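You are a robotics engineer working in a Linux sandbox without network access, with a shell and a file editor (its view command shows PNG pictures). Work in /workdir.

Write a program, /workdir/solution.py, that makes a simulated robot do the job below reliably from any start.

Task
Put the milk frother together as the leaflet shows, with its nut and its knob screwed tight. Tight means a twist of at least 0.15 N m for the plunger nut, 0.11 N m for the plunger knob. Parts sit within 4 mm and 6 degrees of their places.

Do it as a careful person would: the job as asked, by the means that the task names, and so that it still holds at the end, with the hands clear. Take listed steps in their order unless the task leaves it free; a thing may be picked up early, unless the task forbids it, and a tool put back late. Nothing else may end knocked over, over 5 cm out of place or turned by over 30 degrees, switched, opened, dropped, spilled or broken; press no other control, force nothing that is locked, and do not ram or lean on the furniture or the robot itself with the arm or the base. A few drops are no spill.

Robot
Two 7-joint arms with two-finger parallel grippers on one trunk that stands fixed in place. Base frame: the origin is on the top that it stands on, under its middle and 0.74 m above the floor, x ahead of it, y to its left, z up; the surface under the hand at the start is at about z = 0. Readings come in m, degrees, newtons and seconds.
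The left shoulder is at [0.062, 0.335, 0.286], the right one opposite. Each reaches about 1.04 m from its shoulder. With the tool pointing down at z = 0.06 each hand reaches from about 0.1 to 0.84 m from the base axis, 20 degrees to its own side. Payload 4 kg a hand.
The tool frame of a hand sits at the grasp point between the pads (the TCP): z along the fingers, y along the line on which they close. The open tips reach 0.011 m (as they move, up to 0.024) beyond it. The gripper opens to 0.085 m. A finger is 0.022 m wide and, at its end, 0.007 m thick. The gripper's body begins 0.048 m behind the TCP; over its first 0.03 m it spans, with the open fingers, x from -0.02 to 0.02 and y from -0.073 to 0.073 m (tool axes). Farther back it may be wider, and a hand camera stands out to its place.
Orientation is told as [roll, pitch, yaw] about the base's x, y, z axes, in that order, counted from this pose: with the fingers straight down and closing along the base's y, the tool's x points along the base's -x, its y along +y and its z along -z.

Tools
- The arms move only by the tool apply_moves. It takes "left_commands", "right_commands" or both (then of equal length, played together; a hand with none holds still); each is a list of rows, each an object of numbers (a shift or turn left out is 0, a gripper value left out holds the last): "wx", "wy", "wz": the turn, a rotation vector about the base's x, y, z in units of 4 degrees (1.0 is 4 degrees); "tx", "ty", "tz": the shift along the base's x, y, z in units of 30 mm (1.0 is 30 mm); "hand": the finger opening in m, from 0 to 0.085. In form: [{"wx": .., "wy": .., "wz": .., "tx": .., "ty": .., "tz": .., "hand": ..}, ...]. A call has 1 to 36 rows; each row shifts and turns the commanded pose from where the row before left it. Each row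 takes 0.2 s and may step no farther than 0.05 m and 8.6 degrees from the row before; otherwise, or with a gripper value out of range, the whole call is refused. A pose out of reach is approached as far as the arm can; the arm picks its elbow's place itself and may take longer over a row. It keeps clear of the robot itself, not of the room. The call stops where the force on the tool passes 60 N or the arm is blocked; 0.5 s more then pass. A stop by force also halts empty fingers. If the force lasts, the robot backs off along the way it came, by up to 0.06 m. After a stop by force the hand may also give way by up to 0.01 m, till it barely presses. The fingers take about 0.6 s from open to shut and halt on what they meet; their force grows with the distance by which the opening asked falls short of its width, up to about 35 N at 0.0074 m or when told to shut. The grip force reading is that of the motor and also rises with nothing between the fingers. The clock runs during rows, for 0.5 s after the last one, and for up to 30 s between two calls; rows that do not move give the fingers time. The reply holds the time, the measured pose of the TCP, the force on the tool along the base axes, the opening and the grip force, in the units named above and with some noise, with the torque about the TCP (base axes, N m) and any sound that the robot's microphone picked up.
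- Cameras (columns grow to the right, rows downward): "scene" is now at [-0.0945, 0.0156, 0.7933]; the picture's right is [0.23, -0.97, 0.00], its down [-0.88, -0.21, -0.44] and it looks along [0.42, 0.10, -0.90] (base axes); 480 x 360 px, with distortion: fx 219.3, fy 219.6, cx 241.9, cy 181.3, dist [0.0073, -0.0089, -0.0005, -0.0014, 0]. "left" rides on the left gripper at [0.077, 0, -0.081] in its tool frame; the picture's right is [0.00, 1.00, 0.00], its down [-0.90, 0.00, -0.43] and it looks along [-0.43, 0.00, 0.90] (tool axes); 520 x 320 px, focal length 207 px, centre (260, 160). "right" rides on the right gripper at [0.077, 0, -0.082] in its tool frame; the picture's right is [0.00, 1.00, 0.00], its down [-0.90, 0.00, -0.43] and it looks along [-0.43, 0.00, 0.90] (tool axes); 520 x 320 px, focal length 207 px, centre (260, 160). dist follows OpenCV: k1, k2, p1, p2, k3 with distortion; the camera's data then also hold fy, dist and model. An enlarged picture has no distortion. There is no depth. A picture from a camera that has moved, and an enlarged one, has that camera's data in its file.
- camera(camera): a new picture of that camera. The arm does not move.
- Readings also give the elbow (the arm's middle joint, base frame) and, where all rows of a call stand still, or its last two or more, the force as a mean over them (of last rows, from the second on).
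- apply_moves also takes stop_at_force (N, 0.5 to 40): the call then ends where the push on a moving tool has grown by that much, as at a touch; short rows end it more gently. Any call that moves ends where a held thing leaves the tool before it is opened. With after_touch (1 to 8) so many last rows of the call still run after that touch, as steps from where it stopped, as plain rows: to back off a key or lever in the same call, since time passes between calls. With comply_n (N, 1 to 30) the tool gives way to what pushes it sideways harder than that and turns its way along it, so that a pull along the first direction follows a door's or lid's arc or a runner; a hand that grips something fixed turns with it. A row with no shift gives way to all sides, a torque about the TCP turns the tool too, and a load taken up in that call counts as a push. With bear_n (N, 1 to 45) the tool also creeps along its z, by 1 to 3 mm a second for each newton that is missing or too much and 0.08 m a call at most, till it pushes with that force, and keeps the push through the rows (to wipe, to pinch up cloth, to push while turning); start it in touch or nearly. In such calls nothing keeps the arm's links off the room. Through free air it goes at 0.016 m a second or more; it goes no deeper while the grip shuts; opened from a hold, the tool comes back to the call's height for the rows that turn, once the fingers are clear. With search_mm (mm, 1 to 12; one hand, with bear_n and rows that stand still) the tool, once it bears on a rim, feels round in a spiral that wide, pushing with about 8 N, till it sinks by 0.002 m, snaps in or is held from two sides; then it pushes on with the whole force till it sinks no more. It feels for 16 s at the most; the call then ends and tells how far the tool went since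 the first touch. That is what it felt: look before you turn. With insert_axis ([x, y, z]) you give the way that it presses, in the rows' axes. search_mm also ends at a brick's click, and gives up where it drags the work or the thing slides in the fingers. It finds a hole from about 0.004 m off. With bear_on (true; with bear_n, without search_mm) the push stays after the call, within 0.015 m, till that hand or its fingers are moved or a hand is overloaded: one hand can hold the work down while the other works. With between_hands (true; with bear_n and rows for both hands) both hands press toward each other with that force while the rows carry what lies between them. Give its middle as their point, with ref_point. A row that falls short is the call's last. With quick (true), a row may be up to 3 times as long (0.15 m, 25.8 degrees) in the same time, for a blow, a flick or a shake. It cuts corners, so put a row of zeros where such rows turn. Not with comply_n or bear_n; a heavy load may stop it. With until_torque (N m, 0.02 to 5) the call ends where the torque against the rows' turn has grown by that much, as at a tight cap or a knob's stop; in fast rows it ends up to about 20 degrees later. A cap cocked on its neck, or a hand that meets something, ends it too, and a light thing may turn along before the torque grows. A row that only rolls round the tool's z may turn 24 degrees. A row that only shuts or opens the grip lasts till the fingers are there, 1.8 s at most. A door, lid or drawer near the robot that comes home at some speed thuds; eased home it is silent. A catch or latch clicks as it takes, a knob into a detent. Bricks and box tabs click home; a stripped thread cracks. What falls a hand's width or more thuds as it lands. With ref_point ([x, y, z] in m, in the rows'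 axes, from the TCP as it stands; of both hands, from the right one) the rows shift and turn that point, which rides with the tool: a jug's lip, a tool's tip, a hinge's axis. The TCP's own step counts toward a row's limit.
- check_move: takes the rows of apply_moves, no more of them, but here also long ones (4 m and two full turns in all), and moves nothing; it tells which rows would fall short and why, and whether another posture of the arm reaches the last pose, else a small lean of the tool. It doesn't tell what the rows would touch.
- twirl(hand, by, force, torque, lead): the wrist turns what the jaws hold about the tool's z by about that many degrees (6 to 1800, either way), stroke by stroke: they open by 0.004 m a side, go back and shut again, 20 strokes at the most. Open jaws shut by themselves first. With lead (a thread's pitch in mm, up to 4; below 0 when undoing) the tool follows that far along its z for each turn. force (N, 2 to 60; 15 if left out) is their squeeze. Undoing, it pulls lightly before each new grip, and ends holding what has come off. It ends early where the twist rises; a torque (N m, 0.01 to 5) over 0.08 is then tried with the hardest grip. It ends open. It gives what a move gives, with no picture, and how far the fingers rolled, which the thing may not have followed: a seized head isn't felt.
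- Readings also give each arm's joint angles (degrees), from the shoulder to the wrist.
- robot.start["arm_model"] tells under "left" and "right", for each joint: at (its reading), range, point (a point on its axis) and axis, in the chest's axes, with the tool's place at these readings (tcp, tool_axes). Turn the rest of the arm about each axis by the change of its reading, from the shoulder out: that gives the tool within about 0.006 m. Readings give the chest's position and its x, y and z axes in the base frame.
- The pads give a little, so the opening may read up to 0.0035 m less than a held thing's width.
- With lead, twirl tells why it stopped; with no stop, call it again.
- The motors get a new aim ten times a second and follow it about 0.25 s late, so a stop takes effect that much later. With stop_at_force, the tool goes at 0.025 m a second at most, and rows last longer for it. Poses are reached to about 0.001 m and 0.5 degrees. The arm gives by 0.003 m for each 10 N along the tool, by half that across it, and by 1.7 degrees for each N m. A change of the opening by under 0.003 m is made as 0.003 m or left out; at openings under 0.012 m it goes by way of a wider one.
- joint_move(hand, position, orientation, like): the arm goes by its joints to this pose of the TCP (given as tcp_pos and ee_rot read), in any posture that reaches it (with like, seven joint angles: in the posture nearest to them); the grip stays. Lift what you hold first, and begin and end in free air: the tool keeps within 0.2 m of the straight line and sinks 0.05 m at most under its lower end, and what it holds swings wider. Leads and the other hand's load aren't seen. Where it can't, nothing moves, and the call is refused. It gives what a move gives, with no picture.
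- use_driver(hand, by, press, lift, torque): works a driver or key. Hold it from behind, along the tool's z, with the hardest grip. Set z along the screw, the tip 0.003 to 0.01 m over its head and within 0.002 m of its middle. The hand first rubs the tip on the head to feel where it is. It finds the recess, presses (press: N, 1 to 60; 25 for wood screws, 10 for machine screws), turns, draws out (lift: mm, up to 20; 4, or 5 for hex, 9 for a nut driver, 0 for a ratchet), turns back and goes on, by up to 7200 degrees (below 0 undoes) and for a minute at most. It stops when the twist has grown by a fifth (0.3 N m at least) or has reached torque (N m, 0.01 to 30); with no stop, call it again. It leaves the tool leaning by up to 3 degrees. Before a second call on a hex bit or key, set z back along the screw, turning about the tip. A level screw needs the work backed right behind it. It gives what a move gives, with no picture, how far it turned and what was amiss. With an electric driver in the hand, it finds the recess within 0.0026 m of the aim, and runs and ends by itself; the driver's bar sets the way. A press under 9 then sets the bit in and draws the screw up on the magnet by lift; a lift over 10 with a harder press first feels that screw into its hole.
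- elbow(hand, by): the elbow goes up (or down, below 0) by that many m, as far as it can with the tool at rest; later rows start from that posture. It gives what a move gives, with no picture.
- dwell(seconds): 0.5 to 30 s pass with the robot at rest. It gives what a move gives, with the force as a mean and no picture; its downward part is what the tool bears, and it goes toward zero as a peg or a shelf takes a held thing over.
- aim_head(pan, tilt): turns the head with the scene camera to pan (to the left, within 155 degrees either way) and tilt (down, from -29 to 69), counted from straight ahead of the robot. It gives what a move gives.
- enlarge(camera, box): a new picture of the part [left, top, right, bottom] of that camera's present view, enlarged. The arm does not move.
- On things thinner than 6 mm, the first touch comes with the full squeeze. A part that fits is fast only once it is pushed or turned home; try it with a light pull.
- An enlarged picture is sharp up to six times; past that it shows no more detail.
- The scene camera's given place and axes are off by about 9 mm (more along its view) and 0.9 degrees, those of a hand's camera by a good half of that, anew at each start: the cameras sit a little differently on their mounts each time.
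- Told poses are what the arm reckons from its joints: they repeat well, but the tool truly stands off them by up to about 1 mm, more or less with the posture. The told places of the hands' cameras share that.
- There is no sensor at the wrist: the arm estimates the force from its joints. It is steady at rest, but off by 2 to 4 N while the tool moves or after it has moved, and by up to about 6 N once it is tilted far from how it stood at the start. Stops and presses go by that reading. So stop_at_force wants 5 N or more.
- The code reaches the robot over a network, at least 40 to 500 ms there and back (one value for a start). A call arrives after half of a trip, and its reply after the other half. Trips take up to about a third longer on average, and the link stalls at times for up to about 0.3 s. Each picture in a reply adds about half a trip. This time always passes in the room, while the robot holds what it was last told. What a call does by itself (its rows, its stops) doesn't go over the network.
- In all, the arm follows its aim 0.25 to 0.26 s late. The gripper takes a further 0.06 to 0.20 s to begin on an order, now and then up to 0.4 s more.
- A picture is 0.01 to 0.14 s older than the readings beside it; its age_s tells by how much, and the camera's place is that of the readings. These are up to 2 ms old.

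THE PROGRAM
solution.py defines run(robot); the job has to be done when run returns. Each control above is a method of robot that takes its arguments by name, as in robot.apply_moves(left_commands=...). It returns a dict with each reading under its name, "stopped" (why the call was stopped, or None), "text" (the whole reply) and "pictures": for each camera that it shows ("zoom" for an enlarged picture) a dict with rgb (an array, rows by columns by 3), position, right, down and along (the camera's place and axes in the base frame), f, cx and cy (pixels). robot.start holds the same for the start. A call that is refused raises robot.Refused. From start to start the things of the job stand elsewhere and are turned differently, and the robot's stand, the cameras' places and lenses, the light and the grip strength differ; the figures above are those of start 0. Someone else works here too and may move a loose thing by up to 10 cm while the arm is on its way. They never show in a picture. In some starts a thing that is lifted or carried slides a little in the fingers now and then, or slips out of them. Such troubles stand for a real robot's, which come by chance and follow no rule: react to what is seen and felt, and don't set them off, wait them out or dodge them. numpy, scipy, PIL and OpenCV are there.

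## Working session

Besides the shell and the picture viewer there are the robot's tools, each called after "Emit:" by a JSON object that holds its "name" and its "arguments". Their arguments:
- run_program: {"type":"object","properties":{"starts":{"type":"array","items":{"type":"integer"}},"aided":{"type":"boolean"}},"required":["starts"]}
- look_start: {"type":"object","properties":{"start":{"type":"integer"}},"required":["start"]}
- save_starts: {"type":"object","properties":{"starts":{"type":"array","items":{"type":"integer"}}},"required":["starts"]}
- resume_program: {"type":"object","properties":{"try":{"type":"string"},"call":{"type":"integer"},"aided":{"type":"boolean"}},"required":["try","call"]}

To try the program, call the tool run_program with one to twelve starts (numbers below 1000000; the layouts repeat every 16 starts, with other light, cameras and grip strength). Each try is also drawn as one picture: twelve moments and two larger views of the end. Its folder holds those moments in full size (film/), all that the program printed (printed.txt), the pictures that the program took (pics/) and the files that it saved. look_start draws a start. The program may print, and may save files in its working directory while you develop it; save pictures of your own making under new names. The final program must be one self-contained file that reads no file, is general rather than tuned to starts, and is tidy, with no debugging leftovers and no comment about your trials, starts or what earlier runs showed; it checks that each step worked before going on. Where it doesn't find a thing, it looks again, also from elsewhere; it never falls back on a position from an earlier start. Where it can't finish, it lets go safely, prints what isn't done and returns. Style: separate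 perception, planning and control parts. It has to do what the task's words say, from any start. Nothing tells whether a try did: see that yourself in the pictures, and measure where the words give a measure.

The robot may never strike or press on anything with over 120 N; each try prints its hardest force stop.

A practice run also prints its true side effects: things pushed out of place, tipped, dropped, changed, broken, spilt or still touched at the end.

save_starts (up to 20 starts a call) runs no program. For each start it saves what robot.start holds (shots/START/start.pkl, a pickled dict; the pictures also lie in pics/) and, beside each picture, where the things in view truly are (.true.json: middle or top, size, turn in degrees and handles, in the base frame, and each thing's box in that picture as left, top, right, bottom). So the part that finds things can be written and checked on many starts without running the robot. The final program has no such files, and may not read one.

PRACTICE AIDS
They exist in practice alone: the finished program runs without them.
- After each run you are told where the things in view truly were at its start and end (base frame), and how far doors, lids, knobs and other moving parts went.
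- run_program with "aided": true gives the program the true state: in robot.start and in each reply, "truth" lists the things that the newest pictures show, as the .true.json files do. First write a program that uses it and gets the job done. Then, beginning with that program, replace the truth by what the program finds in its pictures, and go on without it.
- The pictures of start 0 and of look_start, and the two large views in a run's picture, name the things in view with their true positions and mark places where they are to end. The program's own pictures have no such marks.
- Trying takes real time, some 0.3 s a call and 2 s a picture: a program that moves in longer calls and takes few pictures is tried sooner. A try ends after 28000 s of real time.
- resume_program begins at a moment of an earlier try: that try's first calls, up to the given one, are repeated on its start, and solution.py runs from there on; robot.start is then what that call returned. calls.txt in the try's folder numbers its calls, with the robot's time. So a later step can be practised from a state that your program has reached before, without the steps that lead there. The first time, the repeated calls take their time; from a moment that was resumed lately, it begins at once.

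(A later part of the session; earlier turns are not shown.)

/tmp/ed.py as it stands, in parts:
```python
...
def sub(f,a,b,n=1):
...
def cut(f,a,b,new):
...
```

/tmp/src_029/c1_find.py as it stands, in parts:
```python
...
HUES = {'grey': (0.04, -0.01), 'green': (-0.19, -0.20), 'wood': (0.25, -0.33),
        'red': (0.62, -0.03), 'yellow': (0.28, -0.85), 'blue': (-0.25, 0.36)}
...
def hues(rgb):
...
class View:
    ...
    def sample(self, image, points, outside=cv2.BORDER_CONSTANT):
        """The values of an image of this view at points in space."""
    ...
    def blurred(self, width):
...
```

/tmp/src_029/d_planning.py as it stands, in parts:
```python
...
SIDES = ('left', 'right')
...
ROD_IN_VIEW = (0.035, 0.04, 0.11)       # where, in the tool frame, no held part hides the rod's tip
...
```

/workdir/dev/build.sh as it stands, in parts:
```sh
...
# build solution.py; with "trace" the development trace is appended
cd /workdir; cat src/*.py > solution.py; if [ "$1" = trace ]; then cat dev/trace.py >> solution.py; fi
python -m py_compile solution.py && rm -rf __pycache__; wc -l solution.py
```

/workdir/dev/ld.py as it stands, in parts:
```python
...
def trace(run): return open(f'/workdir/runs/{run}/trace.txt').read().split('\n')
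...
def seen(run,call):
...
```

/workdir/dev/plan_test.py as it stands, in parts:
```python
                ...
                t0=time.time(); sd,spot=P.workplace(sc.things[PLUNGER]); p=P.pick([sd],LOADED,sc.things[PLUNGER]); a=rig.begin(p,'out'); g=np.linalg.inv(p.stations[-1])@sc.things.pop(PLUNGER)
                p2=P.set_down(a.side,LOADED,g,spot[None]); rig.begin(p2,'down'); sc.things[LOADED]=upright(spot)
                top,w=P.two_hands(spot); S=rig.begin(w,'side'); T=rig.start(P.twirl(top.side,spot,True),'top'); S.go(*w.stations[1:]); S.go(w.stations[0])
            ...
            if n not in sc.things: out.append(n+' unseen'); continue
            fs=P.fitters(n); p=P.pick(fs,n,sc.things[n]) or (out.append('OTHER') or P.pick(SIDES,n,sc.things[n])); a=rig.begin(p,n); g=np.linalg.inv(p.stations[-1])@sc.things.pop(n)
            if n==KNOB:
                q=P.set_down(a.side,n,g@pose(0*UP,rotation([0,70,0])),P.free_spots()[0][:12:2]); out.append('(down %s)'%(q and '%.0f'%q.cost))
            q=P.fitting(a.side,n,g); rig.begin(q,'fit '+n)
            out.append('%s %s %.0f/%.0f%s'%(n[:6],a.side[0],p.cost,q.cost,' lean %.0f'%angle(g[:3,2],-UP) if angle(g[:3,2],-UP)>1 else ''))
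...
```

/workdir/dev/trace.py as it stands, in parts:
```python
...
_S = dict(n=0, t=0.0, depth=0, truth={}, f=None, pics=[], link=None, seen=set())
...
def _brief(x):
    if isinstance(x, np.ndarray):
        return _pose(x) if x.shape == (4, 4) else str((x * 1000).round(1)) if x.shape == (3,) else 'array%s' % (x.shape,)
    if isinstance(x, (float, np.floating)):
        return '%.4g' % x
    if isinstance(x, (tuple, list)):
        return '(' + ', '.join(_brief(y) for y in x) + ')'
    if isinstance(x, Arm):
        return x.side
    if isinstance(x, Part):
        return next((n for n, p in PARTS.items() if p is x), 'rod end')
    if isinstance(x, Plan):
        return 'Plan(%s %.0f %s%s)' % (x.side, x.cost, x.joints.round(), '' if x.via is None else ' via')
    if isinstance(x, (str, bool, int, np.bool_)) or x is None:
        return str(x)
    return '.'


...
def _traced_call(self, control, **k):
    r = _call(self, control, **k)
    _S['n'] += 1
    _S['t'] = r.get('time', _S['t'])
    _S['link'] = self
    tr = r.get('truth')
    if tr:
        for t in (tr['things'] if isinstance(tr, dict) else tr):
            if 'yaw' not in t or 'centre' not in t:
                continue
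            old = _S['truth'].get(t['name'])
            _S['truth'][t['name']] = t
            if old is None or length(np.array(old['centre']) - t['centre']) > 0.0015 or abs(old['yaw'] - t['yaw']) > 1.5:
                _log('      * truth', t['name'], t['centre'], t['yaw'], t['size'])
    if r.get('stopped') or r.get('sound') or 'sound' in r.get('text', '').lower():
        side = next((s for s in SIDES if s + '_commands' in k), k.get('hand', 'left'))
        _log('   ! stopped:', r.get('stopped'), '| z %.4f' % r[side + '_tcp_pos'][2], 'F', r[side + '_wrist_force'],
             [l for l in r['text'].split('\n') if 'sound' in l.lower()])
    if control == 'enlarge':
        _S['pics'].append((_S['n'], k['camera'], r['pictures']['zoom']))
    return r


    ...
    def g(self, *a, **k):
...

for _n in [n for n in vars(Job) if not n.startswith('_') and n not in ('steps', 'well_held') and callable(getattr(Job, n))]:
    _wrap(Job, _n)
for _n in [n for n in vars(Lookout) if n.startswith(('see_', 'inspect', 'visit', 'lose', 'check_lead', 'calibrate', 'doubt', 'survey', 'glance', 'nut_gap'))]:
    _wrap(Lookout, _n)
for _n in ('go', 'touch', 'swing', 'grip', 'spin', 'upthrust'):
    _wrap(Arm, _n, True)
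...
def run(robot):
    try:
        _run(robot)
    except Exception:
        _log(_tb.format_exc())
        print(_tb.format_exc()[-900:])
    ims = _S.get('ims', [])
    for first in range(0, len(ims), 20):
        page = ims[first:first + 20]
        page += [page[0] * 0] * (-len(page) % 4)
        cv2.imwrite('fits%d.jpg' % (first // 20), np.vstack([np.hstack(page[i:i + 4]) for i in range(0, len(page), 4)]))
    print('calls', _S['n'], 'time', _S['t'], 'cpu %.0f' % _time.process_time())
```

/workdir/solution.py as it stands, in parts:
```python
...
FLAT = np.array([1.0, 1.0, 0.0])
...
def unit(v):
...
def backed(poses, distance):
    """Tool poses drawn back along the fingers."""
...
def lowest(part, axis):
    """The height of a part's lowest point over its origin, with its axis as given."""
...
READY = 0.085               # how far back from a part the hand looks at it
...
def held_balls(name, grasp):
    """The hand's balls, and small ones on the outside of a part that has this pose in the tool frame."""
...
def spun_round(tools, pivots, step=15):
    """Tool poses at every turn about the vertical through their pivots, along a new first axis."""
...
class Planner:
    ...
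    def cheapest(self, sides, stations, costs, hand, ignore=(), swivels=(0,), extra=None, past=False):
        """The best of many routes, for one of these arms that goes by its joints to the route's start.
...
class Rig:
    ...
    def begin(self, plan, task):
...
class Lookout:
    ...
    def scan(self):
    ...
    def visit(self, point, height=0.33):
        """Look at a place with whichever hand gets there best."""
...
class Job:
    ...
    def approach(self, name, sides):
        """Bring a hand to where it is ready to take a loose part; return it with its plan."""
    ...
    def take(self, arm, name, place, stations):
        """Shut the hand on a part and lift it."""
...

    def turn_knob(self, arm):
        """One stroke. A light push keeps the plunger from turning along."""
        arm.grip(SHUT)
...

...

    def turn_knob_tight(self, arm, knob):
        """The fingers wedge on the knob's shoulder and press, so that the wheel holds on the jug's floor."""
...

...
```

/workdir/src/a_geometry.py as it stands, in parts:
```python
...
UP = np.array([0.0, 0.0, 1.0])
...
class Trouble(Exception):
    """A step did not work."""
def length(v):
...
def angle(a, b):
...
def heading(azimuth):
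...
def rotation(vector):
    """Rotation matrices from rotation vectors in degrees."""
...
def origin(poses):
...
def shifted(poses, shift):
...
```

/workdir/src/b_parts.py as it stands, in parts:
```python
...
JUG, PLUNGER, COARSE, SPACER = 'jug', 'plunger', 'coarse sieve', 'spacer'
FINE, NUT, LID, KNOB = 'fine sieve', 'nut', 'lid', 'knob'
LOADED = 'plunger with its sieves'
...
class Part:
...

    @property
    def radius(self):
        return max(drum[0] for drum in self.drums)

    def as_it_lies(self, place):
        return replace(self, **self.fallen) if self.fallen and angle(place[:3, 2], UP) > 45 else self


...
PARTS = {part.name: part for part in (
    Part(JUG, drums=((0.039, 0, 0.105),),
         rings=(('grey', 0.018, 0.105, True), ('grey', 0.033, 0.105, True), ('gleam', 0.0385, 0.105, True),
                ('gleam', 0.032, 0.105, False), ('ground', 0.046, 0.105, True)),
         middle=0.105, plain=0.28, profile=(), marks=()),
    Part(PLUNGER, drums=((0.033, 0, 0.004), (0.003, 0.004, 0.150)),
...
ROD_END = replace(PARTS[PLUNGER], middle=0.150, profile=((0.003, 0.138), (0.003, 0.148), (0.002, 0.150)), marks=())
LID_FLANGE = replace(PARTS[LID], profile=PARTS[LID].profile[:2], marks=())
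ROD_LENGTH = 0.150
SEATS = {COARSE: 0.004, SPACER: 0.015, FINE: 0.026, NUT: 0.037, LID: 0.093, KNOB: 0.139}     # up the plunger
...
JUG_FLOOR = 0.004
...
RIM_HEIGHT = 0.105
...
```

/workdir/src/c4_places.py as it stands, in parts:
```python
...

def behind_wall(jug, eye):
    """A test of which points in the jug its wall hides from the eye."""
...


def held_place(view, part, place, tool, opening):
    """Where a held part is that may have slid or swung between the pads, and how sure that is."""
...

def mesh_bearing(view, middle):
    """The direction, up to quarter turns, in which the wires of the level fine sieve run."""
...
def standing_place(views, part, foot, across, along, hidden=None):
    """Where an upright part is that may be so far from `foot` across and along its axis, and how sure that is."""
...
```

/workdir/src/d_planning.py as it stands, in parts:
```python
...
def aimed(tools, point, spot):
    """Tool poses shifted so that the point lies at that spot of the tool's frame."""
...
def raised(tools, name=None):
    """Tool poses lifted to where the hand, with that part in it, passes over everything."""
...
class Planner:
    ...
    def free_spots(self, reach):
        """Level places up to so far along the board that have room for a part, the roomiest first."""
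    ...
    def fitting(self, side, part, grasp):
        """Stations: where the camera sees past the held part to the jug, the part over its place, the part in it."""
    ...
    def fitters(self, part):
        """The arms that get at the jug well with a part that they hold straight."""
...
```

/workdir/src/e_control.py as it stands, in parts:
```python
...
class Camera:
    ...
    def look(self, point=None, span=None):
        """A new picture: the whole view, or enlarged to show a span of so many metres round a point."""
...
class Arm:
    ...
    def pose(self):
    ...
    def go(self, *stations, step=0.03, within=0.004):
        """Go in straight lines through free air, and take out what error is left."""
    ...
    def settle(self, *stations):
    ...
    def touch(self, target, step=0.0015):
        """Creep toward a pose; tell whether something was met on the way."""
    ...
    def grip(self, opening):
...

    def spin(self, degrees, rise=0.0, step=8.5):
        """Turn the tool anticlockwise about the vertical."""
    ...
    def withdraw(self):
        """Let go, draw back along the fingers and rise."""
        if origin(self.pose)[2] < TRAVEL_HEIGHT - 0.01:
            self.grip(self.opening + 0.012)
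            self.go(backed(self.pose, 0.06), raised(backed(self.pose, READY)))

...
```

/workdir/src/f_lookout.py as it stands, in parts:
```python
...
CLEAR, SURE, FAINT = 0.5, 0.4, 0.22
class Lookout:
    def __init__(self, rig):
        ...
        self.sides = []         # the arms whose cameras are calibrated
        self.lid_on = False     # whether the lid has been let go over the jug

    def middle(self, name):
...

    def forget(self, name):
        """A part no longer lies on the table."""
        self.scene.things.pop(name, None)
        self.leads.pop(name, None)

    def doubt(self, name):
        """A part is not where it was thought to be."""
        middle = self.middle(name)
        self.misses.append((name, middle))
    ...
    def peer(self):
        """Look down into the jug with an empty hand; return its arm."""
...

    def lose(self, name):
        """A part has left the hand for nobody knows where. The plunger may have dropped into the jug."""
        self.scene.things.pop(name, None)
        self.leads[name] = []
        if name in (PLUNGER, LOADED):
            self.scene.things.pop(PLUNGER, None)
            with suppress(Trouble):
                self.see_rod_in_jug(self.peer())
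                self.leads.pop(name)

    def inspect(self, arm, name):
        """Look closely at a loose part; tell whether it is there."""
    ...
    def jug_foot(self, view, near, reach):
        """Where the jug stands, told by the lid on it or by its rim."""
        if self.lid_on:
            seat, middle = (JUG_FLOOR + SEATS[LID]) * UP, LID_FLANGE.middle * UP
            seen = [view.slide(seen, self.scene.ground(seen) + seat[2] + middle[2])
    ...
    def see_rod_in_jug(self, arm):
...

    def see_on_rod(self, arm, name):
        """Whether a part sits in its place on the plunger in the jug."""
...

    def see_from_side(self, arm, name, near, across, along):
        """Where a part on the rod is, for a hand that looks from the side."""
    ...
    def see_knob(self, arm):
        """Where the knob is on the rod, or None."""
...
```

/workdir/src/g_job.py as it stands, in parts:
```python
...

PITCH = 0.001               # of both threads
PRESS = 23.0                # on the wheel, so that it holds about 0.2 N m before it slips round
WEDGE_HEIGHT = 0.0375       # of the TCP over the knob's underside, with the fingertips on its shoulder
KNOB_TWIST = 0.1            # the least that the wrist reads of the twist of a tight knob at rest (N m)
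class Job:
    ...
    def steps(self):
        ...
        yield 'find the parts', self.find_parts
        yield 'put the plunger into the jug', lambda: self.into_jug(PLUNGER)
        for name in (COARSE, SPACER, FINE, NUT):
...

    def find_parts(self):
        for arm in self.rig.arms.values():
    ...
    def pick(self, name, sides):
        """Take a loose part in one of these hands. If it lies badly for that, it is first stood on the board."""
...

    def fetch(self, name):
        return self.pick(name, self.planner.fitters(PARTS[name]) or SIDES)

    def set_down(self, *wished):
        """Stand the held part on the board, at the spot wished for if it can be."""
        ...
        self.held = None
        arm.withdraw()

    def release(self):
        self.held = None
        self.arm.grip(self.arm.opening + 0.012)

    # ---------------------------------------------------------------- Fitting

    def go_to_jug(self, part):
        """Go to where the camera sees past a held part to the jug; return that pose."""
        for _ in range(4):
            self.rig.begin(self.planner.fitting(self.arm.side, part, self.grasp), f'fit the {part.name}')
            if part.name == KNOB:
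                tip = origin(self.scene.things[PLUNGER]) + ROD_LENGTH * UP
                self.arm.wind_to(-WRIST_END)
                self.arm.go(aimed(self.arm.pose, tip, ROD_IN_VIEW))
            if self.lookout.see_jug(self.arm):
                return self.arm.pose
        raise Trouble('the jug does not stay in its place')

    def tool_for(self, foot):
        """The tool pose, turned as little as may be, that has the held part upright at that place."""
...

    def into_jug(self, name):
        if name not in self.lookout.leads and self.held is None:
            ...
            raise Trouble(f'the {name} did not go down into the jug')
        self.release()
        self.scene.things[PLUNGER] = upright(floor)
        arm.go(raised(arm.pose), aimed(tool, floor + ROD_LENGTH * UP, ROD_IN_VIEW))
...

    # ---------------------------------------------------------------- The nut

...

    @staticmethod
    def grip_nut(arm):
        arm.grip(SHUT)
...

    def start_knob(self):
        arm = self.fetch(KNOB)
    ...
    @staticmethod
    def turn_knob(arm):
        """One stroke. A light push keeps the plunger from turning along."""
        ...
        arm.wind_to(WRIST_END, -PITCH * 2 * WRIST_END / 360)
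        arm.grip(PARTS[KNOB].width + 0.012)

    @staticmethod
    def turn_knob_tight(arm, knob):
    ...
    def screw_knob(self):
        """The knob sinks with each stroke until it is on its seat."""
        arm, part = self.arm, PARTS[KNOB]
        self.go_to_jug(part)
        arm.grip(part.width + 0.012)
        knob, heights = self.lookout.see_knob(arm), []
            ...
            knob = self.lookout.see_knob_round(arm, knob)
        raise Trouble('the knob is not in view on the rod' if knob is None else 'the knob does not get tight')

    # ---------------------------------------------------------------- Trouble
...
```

```bash
cd /workdir; cat > /tmp/e5.py <<'EOF'
exec(open('/tmp/ed.py').read())
L='src/f_lookout.py'; J='src/g_job.py'
sub(L,'''        self.lid_on = False     # whether the lid has been let go over the jug
''','')
sub(L,'''        if self.lid_on:
''','''        if not self.leads.get(LID):
''')
cut(L,"    def forget(self, name):","    def doubt",'''    def forget(self, name):
        """A part no longer lies where it did."""
        self.leads.pop(name, None)
        self.scene.things.pop(name, None)
        if name == LOADED:
            self.scene.things.pop(PLUNGER, None)

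''')
cut(L,"    def lose(self, name):","    def inspect",'''    def lose(self, name):
        """A part has left the hand. Unless it is in its place in the jug, it has to be searched for."""
        self.forget(name)
        self.leads[name] = []
        with suppress(Trouble):
            if self.in_place(self.peer(), name):
                del self.leads[name]

''')
cut(L,"    def see_on_rod(self","    def see_from_side",'''    def in_place(self, arm, name):
        """Whether a part is where it belongs in the jug, for a hand that looks straight down into that."""
        if name == KNOB:
            return self.see_knob(arm) is not None
        try:
            foot = self.see_rod_in_jug(arm)
        except Trouble:
            return False
        if name in (PLUNGER, LOADED):
            return True
        seat = foot + SEATS[name] * UP
        view = arm.camera.look(seat, 0.11)
        if name == LID:
            return standing_place([view], LID_FLANGE, seat, 0.004, 0)[1] > CLEAR
        heights = [0] if name == NUT else np.arange(0, 0.07, 0.01)
        return any(colour_round_rod(view, seat + height * UP) == PARTS[name].colour for height in heights)

''')
sub('src/b_parts.py','''    def as_it_lies(''','''    @property
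    def colour(self):
        return self.rings[0][0]

    def as_it_lies(''')
cut('src/c4_places.py',"def behind_wall","def held_place",'')
sub('src/c4_places.py','''def mesh_bearing(''','''def colour_round_rod(view, middle):
    """The colour that is seen close round the rod at that place in the jug, where all colours are pale."""
    ring = view.sample(view.blurred(0.8), middle + 0.0065 * heading(np.arange(0, 360, 15)))
    hue = HUES['grey'] + 2.5 * (np.median(hues(ring), 0) - HUES['grey'])
    return min(('black', 'red', 'yellow', 'blue'), key=lambda colour: length(hue - HUES.get(colour, HUES['grey'])))


def mesh_bearing(''')

sub(J,"    @staticmethod\n    def grip_nut(arm):","    def grip_nut(self, arm):")
sub(J,"    @staticmethod\n    def turn_knob(arm):","    def turn_knob(self, arm):")
sub(J,"    @staticmethod\n    def turn_knob_tight(arm, knob):","    def turn_knob_tight(self, arm, knob):")
cut(J,"        yield 'put the plunger into the jug'","    def find_parts",'''        yield 'put the plunger into the jug', lambda: self.fit(PLUNGER, self.into_jug)
        for name in (COARSE, SPACER, FINE, NUT):
            yield f'put the {name} on the rod', lambda name=name: self.fit(name, self.onto_rod)
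        yield 'screw the nut tight', self.screw_nut
        yield 'put the plunger back into the jug', lambda: self.fit(LOADED, self.into_jug)
        yield 'put the lid on', lambda: self.fit(LID, self.onto_rod)
        yield 'screw the knob on tight', self.screw_knob

''')
cut(J,"    def fetch(self, name):","    def set_down",'')
cut(J,"    def release(self):","    def go_to_jug",'''    # ---------------------------------------------------------------- Fitting

    def fit(self, name, put):
        """Take a part, unless it is in its place already, put it there and see that it is there."""
        if name in self.lookout.leads or self.held is not None:
            arm = self.pick(name, self.planner.fitters(PARTS[name]) or SIDES)
            put(arm)
            self.held = None
            if angle(arm.pose[:3, 2], -UP) > 12 or not self.lookout.in_place(arm, name):
                self.lookout.lose(name)
        if name in self.lookout.leads:
            raise Trouble(f'the {name} is not in its place')

''')
cut(J,"    def into_jug(self, name):","    # ---------------------------------------------------------------- The nut",'''    def into_jug(self, arm):
        self.go_to_jug(self.held)
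        floor = origin(self.scene.things[JUG]) + JUG_FLOOR * UP
        tool = self.tool_for(floor)
        arm.settle(shifted(tool, (RIM_HEIGHT + 0.03) * UP), shifted(tool, (RIM_HEIGHT + 0.012) * UP))
        if not arm.touch(shifted(tool, 0.008 * UP), 0.005):
            arm.touch(shifted(tool, -0.006 * UP))
        if origin(arm.pose)[2] > origin(tool)[2] + 0.015:
            raise Trouble(f'the {self.held.name} did not go down into the jug')
        arm.release()
        arm.go(raised(arm.pose), aimed(tool, floor + ROD_LENGTH * UP, ROD_IN_VIEW))

    def start_on_rod(self, arm):
        """Set the held part's bore over the rod's tip; return the pose from which the rod was seen."""
        outlook = self.go_to_jug(self.held)
        for nudge in NUDGES:
            tip = self.lookout.see_rod_in_jug(arm) + ROD_LENGTH * UP
            tool = self.tool_for(tip + nudge)
            arm.settle(shifted(tool, 0.02 * UP), shifted(tool, 0.003 * UP))
            arm.touch(shifted(tool, -0.009 * UP))
            if origin(arm.pose)[2] < origin(tool)[2] - 0.003:
                return outlook
            arm.go(shifted(tool, 0.02 * UP), outlook)
        raise Trouble(f'the {self.held.name} does not go onto the rod')

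    def onto_rod(self, arm):
        """Take a part down the rod and through the middle of the jug's mouth, and let it slide to its seat."""
        outlook = self.start_on_rod(arm)
        start = arm.pose
        mouth = shifted(start, origin(self.scene.things[JUG]) + (RIM_HEIGHT + 0.006) * UP - origin(start @ self.grasp))
        arm.touch(mouth, 0.005)
        for nudge in NUDGES:
            arm.touch(shifted(mouth, nudge), 0.005)
            caught = arm.touch(shifted(mouth, nudge - (0.018 if self.held.name == LID else 0.023) * UP), 0.002)
            if self.held.name == LID or not caught:
                arm.release()
                arm.go(shifted(start, 0.03 * UP), outlook)
                return
        raise Trouble(f'the {self.held.name} does not go into the jug')

''')
cut(J,"    def start_knob(self):","    def turn_knob(",'''    def start_knob(self, arm):
        outlook = self.start_on_rod(arm)
        self.held = None
        self.turn_knob(arm)
        arm.go(raised(arm.pose), outlook)

''')
sub(J,'''        arm, part = self.arm, PARTS[KNOB]
        self.go_to_jug(part)
''','''        self.fit(KNOB, self.start_knob)
        arm, part = self.arm, PARTS[KNOB]
        self.go_to_jug(part)
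''')
sub(J,'''        raise Trouble('the knob is not in view on the rod' if knob is None else 'the knob does not get tight')
''','''        arm.withdraw()
        self.lookout.lose(KNOB)
        raise Trouble('the knob does not get tight')
''')
sub(J,"PITCH = 0.001               # of both threads\n","""PITCH = 0.001               # of both threads
NUDGES = np.r_[np.zeros((2, 3)), 0.0012 * heading([0, 180, 90, 270])]       # to feel for a hole with
""")
sub('src/e_control.py','''    def spin(self, degrees''','''    def release(self):
        self.grip(self.opening + 0.012)

    def spin(self, degrees''')
sub('src/e_control.py','''            self.grip(self.opening + 0.012)
            self.go(backed''','''            self.release()
            self.go(backed''')
sub(J,'''        arm.grip(PARTS[KNOB].width + 0.012)

    def turn_knob_tight''','''        arm.release()

    def turn_knob_tight''')

T='dev/trace.py'
sub(T,"'glance', 'nut_gap'))]","'glance', 'nut_gap', 'in_place', 'peer'))]")
sub(T,"'spin', 'upthrust')","'spin', 'upthrust', 'twist')")
sub(T,"""    if control == 'enlarge':
        _S['pics'].append((_S['n'], k['camera'], r['pictures']['zoom']))
""","")
sub(T,"return next((n for n, p in PARTS.items() if p is x), 'rod end')","return 'rod end' if x is ROD_END else x.name")
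sub(T,"('steps', 'well_held')","('steps', 'well_held', 'best_pick', 'grip_nut')")
sub(T,"print('calls', _S['n'], 'time', _S['t'], 'cpu %.0f' % _time.process_time())","print('calls', _S['n'], 'time', _S['t'], 'cpu %.0f' % _time.process_time(), 'MB', __import__('resource').getrusage(0).ru_maxrss >> 10)")
P='dev/plan_test.py'
sub(P,"P.set_down(a.side,LOADED,g","P.set_down(a.side,PARTS[LOADED],g")
sub(P,"P.fitters(n)","P.fitters(PARTS[n])")
sub(P,"P.set_down(a.side,n,g@pose(0*UP,rotation([0,70,0])),P.free_spots()[0][:12:2])","P.set_down(a.side,PARTS[n],g@pose(0*UP,rotation([0,70,0])),P.free_spots(.18)[:12:2])")
sub(P,"P.fitting(a.side,n,g)","P.fitting(a.side,PARTS[n],g)")
EOF
python /tmp/e5.py; dev/build.sh; awk 'length>120{print FILENAME": "FNR": "length}' src/*.py; python dev/plan_test.py 0 9 13 10
```

```text
2009 solution.py
0 cal 11 | cal 12 | plunge l 3/2 | coarse l 2/2 | spacer l 6/2 | fine s l 3/3 | nut r 17/0 lean 10 | 
     nut: spot [-0.3  -0.06] out 2 down 2 top left 7 side 9 [ 37.  52. -50.  86. 117.  32.  88.] cpu 8
     | plunge l 1/2 | lid r 1/2 | (down 52) | knob r 6/8 cpu 18 t 143 MB 240
9 cal 4 | cal 9 | plunge r 2/2 | coarse l 2/3 | spacer r 11/1 | fine s l 1/3 | nut l 5/2 | 
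     nut: spot [-0.12  0.06] out 1 down 1 top right 7 side 4 [-24.  46.   0.  78. -39. 101. -38.] cpu 4
     | plunge l 3/1 | lid r 1/1 | (down 41) | knob r 7/6 cpu 13 t 136 MB 254
13 cal 12 | cal 9 | plunge l 3/2 | coarse l 8/3 lean 10 | spacer r 33/0 lean 10 | fine s r 9/1 lean 10 | nut r 3/2 | 
     nut: spot [ 0.18 -0.06] out 1 down 2 top left 7 side 3 [ 15.  39.   0.  92. -37.  95. -32.] cpu 4
     | plunge l 0/2 | lid l 2/2 | (down 30) | knob l 13/8 cpu 13 t 149 MB 256
10 cal 10 | cal 9 | plunge l 3/2 | coarse l 3/2 | spacer l 3/2 | fine s l 2/2 | nut r 11/2 | 
     nut: spot [-0.03 -0.06] out 3 down 3 top right 8 side 8 [-45.  45. -25.  85. -13. 102. -33.] cpu 5
     | plunge l 5/2 | lid r 1/3 | (down 53) | knob r 2/3 cpu 14 t 146 MB 256
```

```bash
cd /workdir; cat > dev/inject.py <<'EOF'


# ---- development only: parts are toppled on purpose, to practise the recovery
import os as _os, re as _re
_m = _re.search(r'start(\d+)', _os.getcwd())
_INJECT = {INJECT}.get(int(_m.group(1)) if _m else -1)
_pick, _grasps = Job.pick, grasps


def _topple(self, name, sides):
    global grasps, _INJECT
    what, lean, tilt, stop = _INJECT
    _INJECT = None

    def only(part, place, floor):
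        t, l, s = _grasps(part, place, floor)
        return t[l == lean], l[l == lean], s[l == lean]
    grasps = only
    arm, plan = self.approach(name, sides)
    grasps = _grasps
    self.take(arm, name, self.scene.things[name], plan.stations)
    part, tool = self.held, np.linalg.inv(self.grasp)
    spots = self.planner.free_spots(0.15)[:8]
    frames = rotation(np.array([tilt])[:, None] * (unit(np.cross(UP, tool[:3, 2])) if lean else tool[:3, 1] * [[1], [-1]]))
    places = pose(spots[:, None] - lowest(part, frames[..., 2])[:, None] * UP, frames)
    tools = spun_round(places @ tool, origin(places), 20)
    plan = self.planner.cheapest([arm.side], [raised(tools, name), tools, raised(backed(tools, READY), name)], 0,
                                 held_balls(part, self.grasp), (name,))
    self.rig.begin(plan, 'topple it')
    arm.go(shifted(plan.stations[1], 0.004 * UP), step=0.015)
    arm.grip(0.085)
    arm.go(backed(arm.pose, 0.07), plan.stations[2])
    _S['stop'] = stop
    raise Trouble('toppled on purpose')


def _injected_pick(self, name, sides):
    if _INJECT and _INJECT[0] == name and (name != LOADED or 'tight' in _S):
        _topple(self, name, sides)
    return _pick(self, name, sides)


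Job.pick = _injected_pick
_attempt, _tight = Job.attempt, Job.turn_nut_tight


def _noted_tight(self, *a):
    _tight(self, *a)
    _S['tight'] = True


Job.turn_nut_tight = _noted_tight
_let_go = Job.let_go


def _counted_let_go(self):
    _let_go(self)
    if _S.get('stop') == 'pictures':
        self.lookout.scan()
        t = _S['truth']['plunger']['centre']
        for k in range(4):
            arm = self.lookout.visit(np.array(t) * FLAT + 0.06 * heading(90.0 * k), (0.33, 0.24, 0.24, 0.2)[k])
            if arm:
                arm.camera.look(np.array(t), 0.2)
        raise RuntimeError('enough')


Job.let_go = _counted_let_go
_attempt = Job.attempt


def _stopping_attempt(self, task, step):
    done = _attempt(self, task, step)
    if _S.get('stop') == 'step':
        raise RuntimeError('enough')
    return done


Job.attempt = _stopping_attempt
EOF
cat > dev/build.sh <<'EOF'
#!/bin/bash
# build solution.py; with "trace" the development trace is appended; a second argument lists toppling tests
cd /workdir; cat src/*.py > solution.py; if [ "$1" = trace ]; then cat dev/trace.py >> solution.py; fi
if [ -n "$2" ]; then sed "s/{INJECT}/{$2}/" dev/inject.py >> solution.py; fi
python -m py_compile solution.py && rm -rf __pycache__; wc -l solution.py
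EOF
dev/build.sh trace "49: (COARSE, 35, 100, None), 51: (PLUNGER, 0, 60, 'pictures'), 52: (PLUNGER, 0, 60, 'pictures')"; cat runs/029_start35/printed.txt
```

```text
2275 solution.py
The frother is put together.
calls 490 time 941.7 cpu 79
```

Emit:
{"name": "run_program", "arguments": {"starts": [46,49,51,52], "aided": true}}

```text
start 46: the program ran to its end; ended at 976 s after 512 calls; force stops 0; side effects: none; picture: runs/030_start46/film.png
truly, at the start (base frame, m): frother jug middle [0.32, 0.142, 0.063], turned 169.0 degrees; plunger middle [0.425, 0.258, 0.085], turned -35.0 degrees; coarse sieve middle [0.488, 0.368, 0.006], turned -140.0 degrees; fine sieve middle [0.336, 0.289, 0.016], turned 71.0 degrees; sieve spacer middle [0.15, -0.018, 0.016], turned -168.0 degrees; frother lid middle [0.244, 0.015, 0.024], turned -126.0 degrees; plunger nut middle [0.212, -0.067, 0.017], turned -168.0 degrees; plunger knob middle [0.156, 0.04, 0.023], turned 50.0 degrees; frother leaflet middle [0.515, -0.016, 0.133], turned -143.0 degrees; green board middle [0.284, 0.153, 0.005], turned -126.0 degrees
truly, at the end (base frame, m): frother jug middle [0.322, 0.154, 0.063], turned 144.0 degrees; plunger middle [0.334, 0.17, 0.089], turned -70.0 degrees; coarse sieve middle [0.334, 0.17, 0.023], turned 168.0 degrees; fine sieve middle [0.334, 0.17, 0.045], turned 77.0 degrees; frother lid middle [0.334, 0.17, 0.121], turned -179.0 degrees; plunger knob middle [0.334, 0.17, 0.166], turned -169.0 degrees; green board middle [0.285, 0.153, 0.005], turned -126.0 degrees; frother leaflet middle [0.515, -0.016, 0.133], turned -143.0 degrees
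The frother is put together.
calls 512 time 975.5 cpu 64 MB 394

start 49: the program ran to its end; ended at 1113 s after 575 calls; force stops 0; side effects: none; picture: runs/030_start49/film.png
truly, at the start (base frame, m): frother jug middle [0.237, 0.028, 0.063], turned -90.0 degrees; plunger middle [0.27, 0.123, 0.085], turned -90.0 degrees; coarse sieve middle [0.27, 0.213, 0.016], turned -90.0 degrees; fine sieve middle [0.216, 0.343, 0.006], turned -129.0 degrees; sieve spacer middle [0.352, 0.042, 0.006], turned 83.0 degrees; frother lid middle [0.289, -0.207, 0.023], turned -51.0 degrees; plunger nut middle [0.153, -0.113, 0.017], turned -35.0 degrees; plunger knob middle [0.186, -0.258, 0.013], turned -11.0 degrees; frother leaflet middle [0.502, 0.059, 0.133], turned -93.0 degrees; green board middle [0.218, 0.028, 0.005], turned -90.0 degrees
truly, at the end (base frame, m): frother jug middle [0.234, 0.019, 0.063], turned -102.0 degrees; plunger middle [0.215, 0.021, 0.089], turned -104.0 degrees; coarse sieve middle [0.216, 0.021, 0.023], turned -114.0 degrees; fine sieve middle [0.216, 0.021, 0.045], turned -142.0 degrees; sieve spacer middle [0.216, 0.021, 0.034], turned 22.0 degrees; frother lid middle [0.215, 0.022, 0.121], turned -109.0 degrees; plunger nut middle [0.215, 0.021, 0.058], turned -32.0 degrees; plunger knob middle [0.215, 0.021, 0.166], turned 79.0 degrees; green board middle [0.218, 0.028, 0.005], turned -90.0 degrees; frother leaflet middle [0.502, 0.059, 0.133], turned -93.0 degrees; purple t-shirt middle [0.417, -0.724, 0.027], its own corners (two of the hem, then the upper outer ends) [[0.386, -0.741, 0.005], [0.413, -0.745, 0.001], [0.477, -0.813, 0.001], [0.394, -0.628, 0.002]], the middle of its top edge [0.462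, -0.712, 0.003], 22% lying open
Trying to put the coarse sieve on the rod: no way was found to topple it
Trying to put the coarse sieve on the rod: the hand missed the coarse sieve
The frother is put together.
calls 575 time 1112.5 cpu 87 MB 389

start 51: the program ran to its end; ended at 1052 s after 545 calls; force stops 1, the hardest at 60 N; side effects: none; picture: runs/030_start51/film.png
truly, at the start (base frame, m): frother jug middle [0.308, 0.12, 0.063], turned 43.0 degrees; plunger middle [0.406, 0.19, 0.085], turned -132.0 degrees; coarse sieve middle [0.465, 0.257, 0.016], turned -132.0 degrees; fine sieve middle [0.165, 0.107, 0.016], turned -105.0 degrees; sieve spacer middle [0.341, 0.215, 0.016], turned -146.0 degrees; frother lid middle [0.176, -0.063, 0.02], turned 15.0 degrees; plunger nut middle [0.225, 0.171, 0.017], turned -79.0 degrees; plunger knob middle [0.248, 0.051, 0.023], turned 113.0 degrees; frother leaflet middle [0.509, 0.004, 0.133], turned -131.0 degrees; green board middle [0.304, 0.153, 0.005], turned -132.0 degrees
truly, at the end (base frame, m): frother jug middle [0.314, 0.129, 0.063], turned 30.0 degrees; plunger middle [0.324, 0.115, 0.089], turned -63.0 degrees; coarse sieve middle [0.325, 0.114, 0.023], turned -100.0 degrees; sieve spacer middle [0.324, 0.114, 0.034], turned -111.0 degrees; frother lid middle [0.324, 0.114, 0.121], turned 79.0 degrees; plunger knob middle [0.324, 0.115, 0.166], turned -113.0 degrees; green board middle [0.304, 0.154, 0.005], turned -132.0 degrees; frother leaflet middle [0.509, 0.004, 0.133], turned -131.0 degrees
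Trying to put the plunger into the jug: the plunger is not in the hand as it should be
the left arm was stopped: stopped in row 3 (left hand): the force on the tool passed its limit at 60 N (the readings are from after the stop); the commanded pose is now the measured one
The frother is put together.
calls 545 time 1051.5 cpu 68 MB 408

start 52: the program ran to its end; ended at 125 s after 72 calls; force stops 0; side effects: none; picture: runs/030_start52/film.png
truly, at the start (base frame, m): frother jug middle [0.329, 0.135, 0.063], turned -135.0 degrees; plunger middle [0.419, 0.179, 0.085], turned -135.0 degrees; coarse sieve middle [0.483, 0.243, 0.016], turned -135.0 degrees; fine sieve middle [0.437, 0.322, 0.016], turned 56.0 degrees; sieve spacer middle [0.365, 0.294, 0.016], turned 131.0 degrees; frother lid middle [0.275, 0.032, 0.024], turned -101.0 degrees; plunger nut middle [0.24, -0.062, 0.017], turned -123.0 degrees; plunger knob middle [0.137, -0.082, 0.013], turned 140.0 degrees; frother leaflet middle [0.514, -0.048, 0.133], turned -141.0 degrees; green board middle [0.315, 0.148, 0.005], turned -135.0 degrees
truly, at the end (base frame, m): frother jug middle [0.329, 0.135, 0.063], turned -135.0 degrees; plunger middle [0.242, 0.228, 0.023], turned 154.0 degrees; coarse sieve middle [0.483, 0.243, 0.016], turned -135.0 degrees; fine sieve middle [0.437, 0.322, 0.016], turned 56.0 degrees; sieve spacer middle [0.365, 0.294, 0.016], turned 131.0 degrees; frother lid middle [0.275, 0.032, 0.024], turned -101.0 degrees; plunger nut middle [0.24, -0.062, 0.017], turned -123.0 degrees; plunger knob middle [0.137, -0.082, 0.013], turned 140.0 degrees; green board middle [0.315, 0.148, 0.005], turned -135.0 degrees; frother leaflet middle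 [0.514, -0.048, 0.133], turned -141.0 degrees
Trying to put the plunger into the jug: toppled on purpose
Traceback (most recent call last):
  File "solution.py", line 2187, in run
    _run(robot)
    ~~~~^^^^^^^
  File "solution.py", line 2007, in run
    while steps and job.attempt(*steps[0]):
                    ~~~~~~~~~~~^^^^^^^^^^^
  File "solution.py", line 2269, in _stopping_attempt
    done = _attempt(self, task, step)
  File "solution.py", line 2084, in g
    r = f(self, *a, **k)
  File "solution.py", line 1992, in attempt
    self.let_go()
    ~~~~~~~~~~~^^
  File "solution.py", line 2261, in _counted_let_go
    raise RuntimeError('enough')
RuntimeError: enough

calls 72 time 123.2 cpu 15 MB 438
```

```bash
cd /workdir && ls runs | tail -20 && wc -l src/* && python dev/tight.py '030*'
```

```text
028_start37
028_start38
028_start39
028_start41
029_start32
029_start35
029_start36
029_start37
029_start40
029_start41
029_start42
029_start43
029_start44
029_start45
029_start46
029_start47
030_start46
030_start49
030_start51
030_start52
   136 src/a_geometry.py
    99 src/b_parts.py
   161 src/c1_find.py
   112 src/c2_fit.py
    36 src/c3_jug.py
    74 src/c4_places.py
   478 src/d_planning.py
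   232 src/e_control.py
   297 src/f_lookout.py
   384 src/g_job.py
  2009 total
030_start46 grip 39.6 nut rel 36 plunger 57 F 23 z -0.031  0/0 4/-2 26/1 30/21 35/41 36/57 | knob rel 14 plunger 30 F 22 z 0.077  0/0 14/30
030_start49 grip 43.4 nut rel 33 plunger 62 F 22 z -0.031  0/0 0/-2 20/1 29/16 31/39 33/62 | knob rel 12 plunger 31 F 23 z 0.077  0/0 12/31
030_start51 grip 30.4 nut rel 35 plunger 46 F 22 z -0.031  0/0 -3/-1 18/3 31/15 34/35 35/46 | knob rel 16 plunger 27 F 22 z 0.077  0/0 16/27
030_start52 grip 23.7 
```

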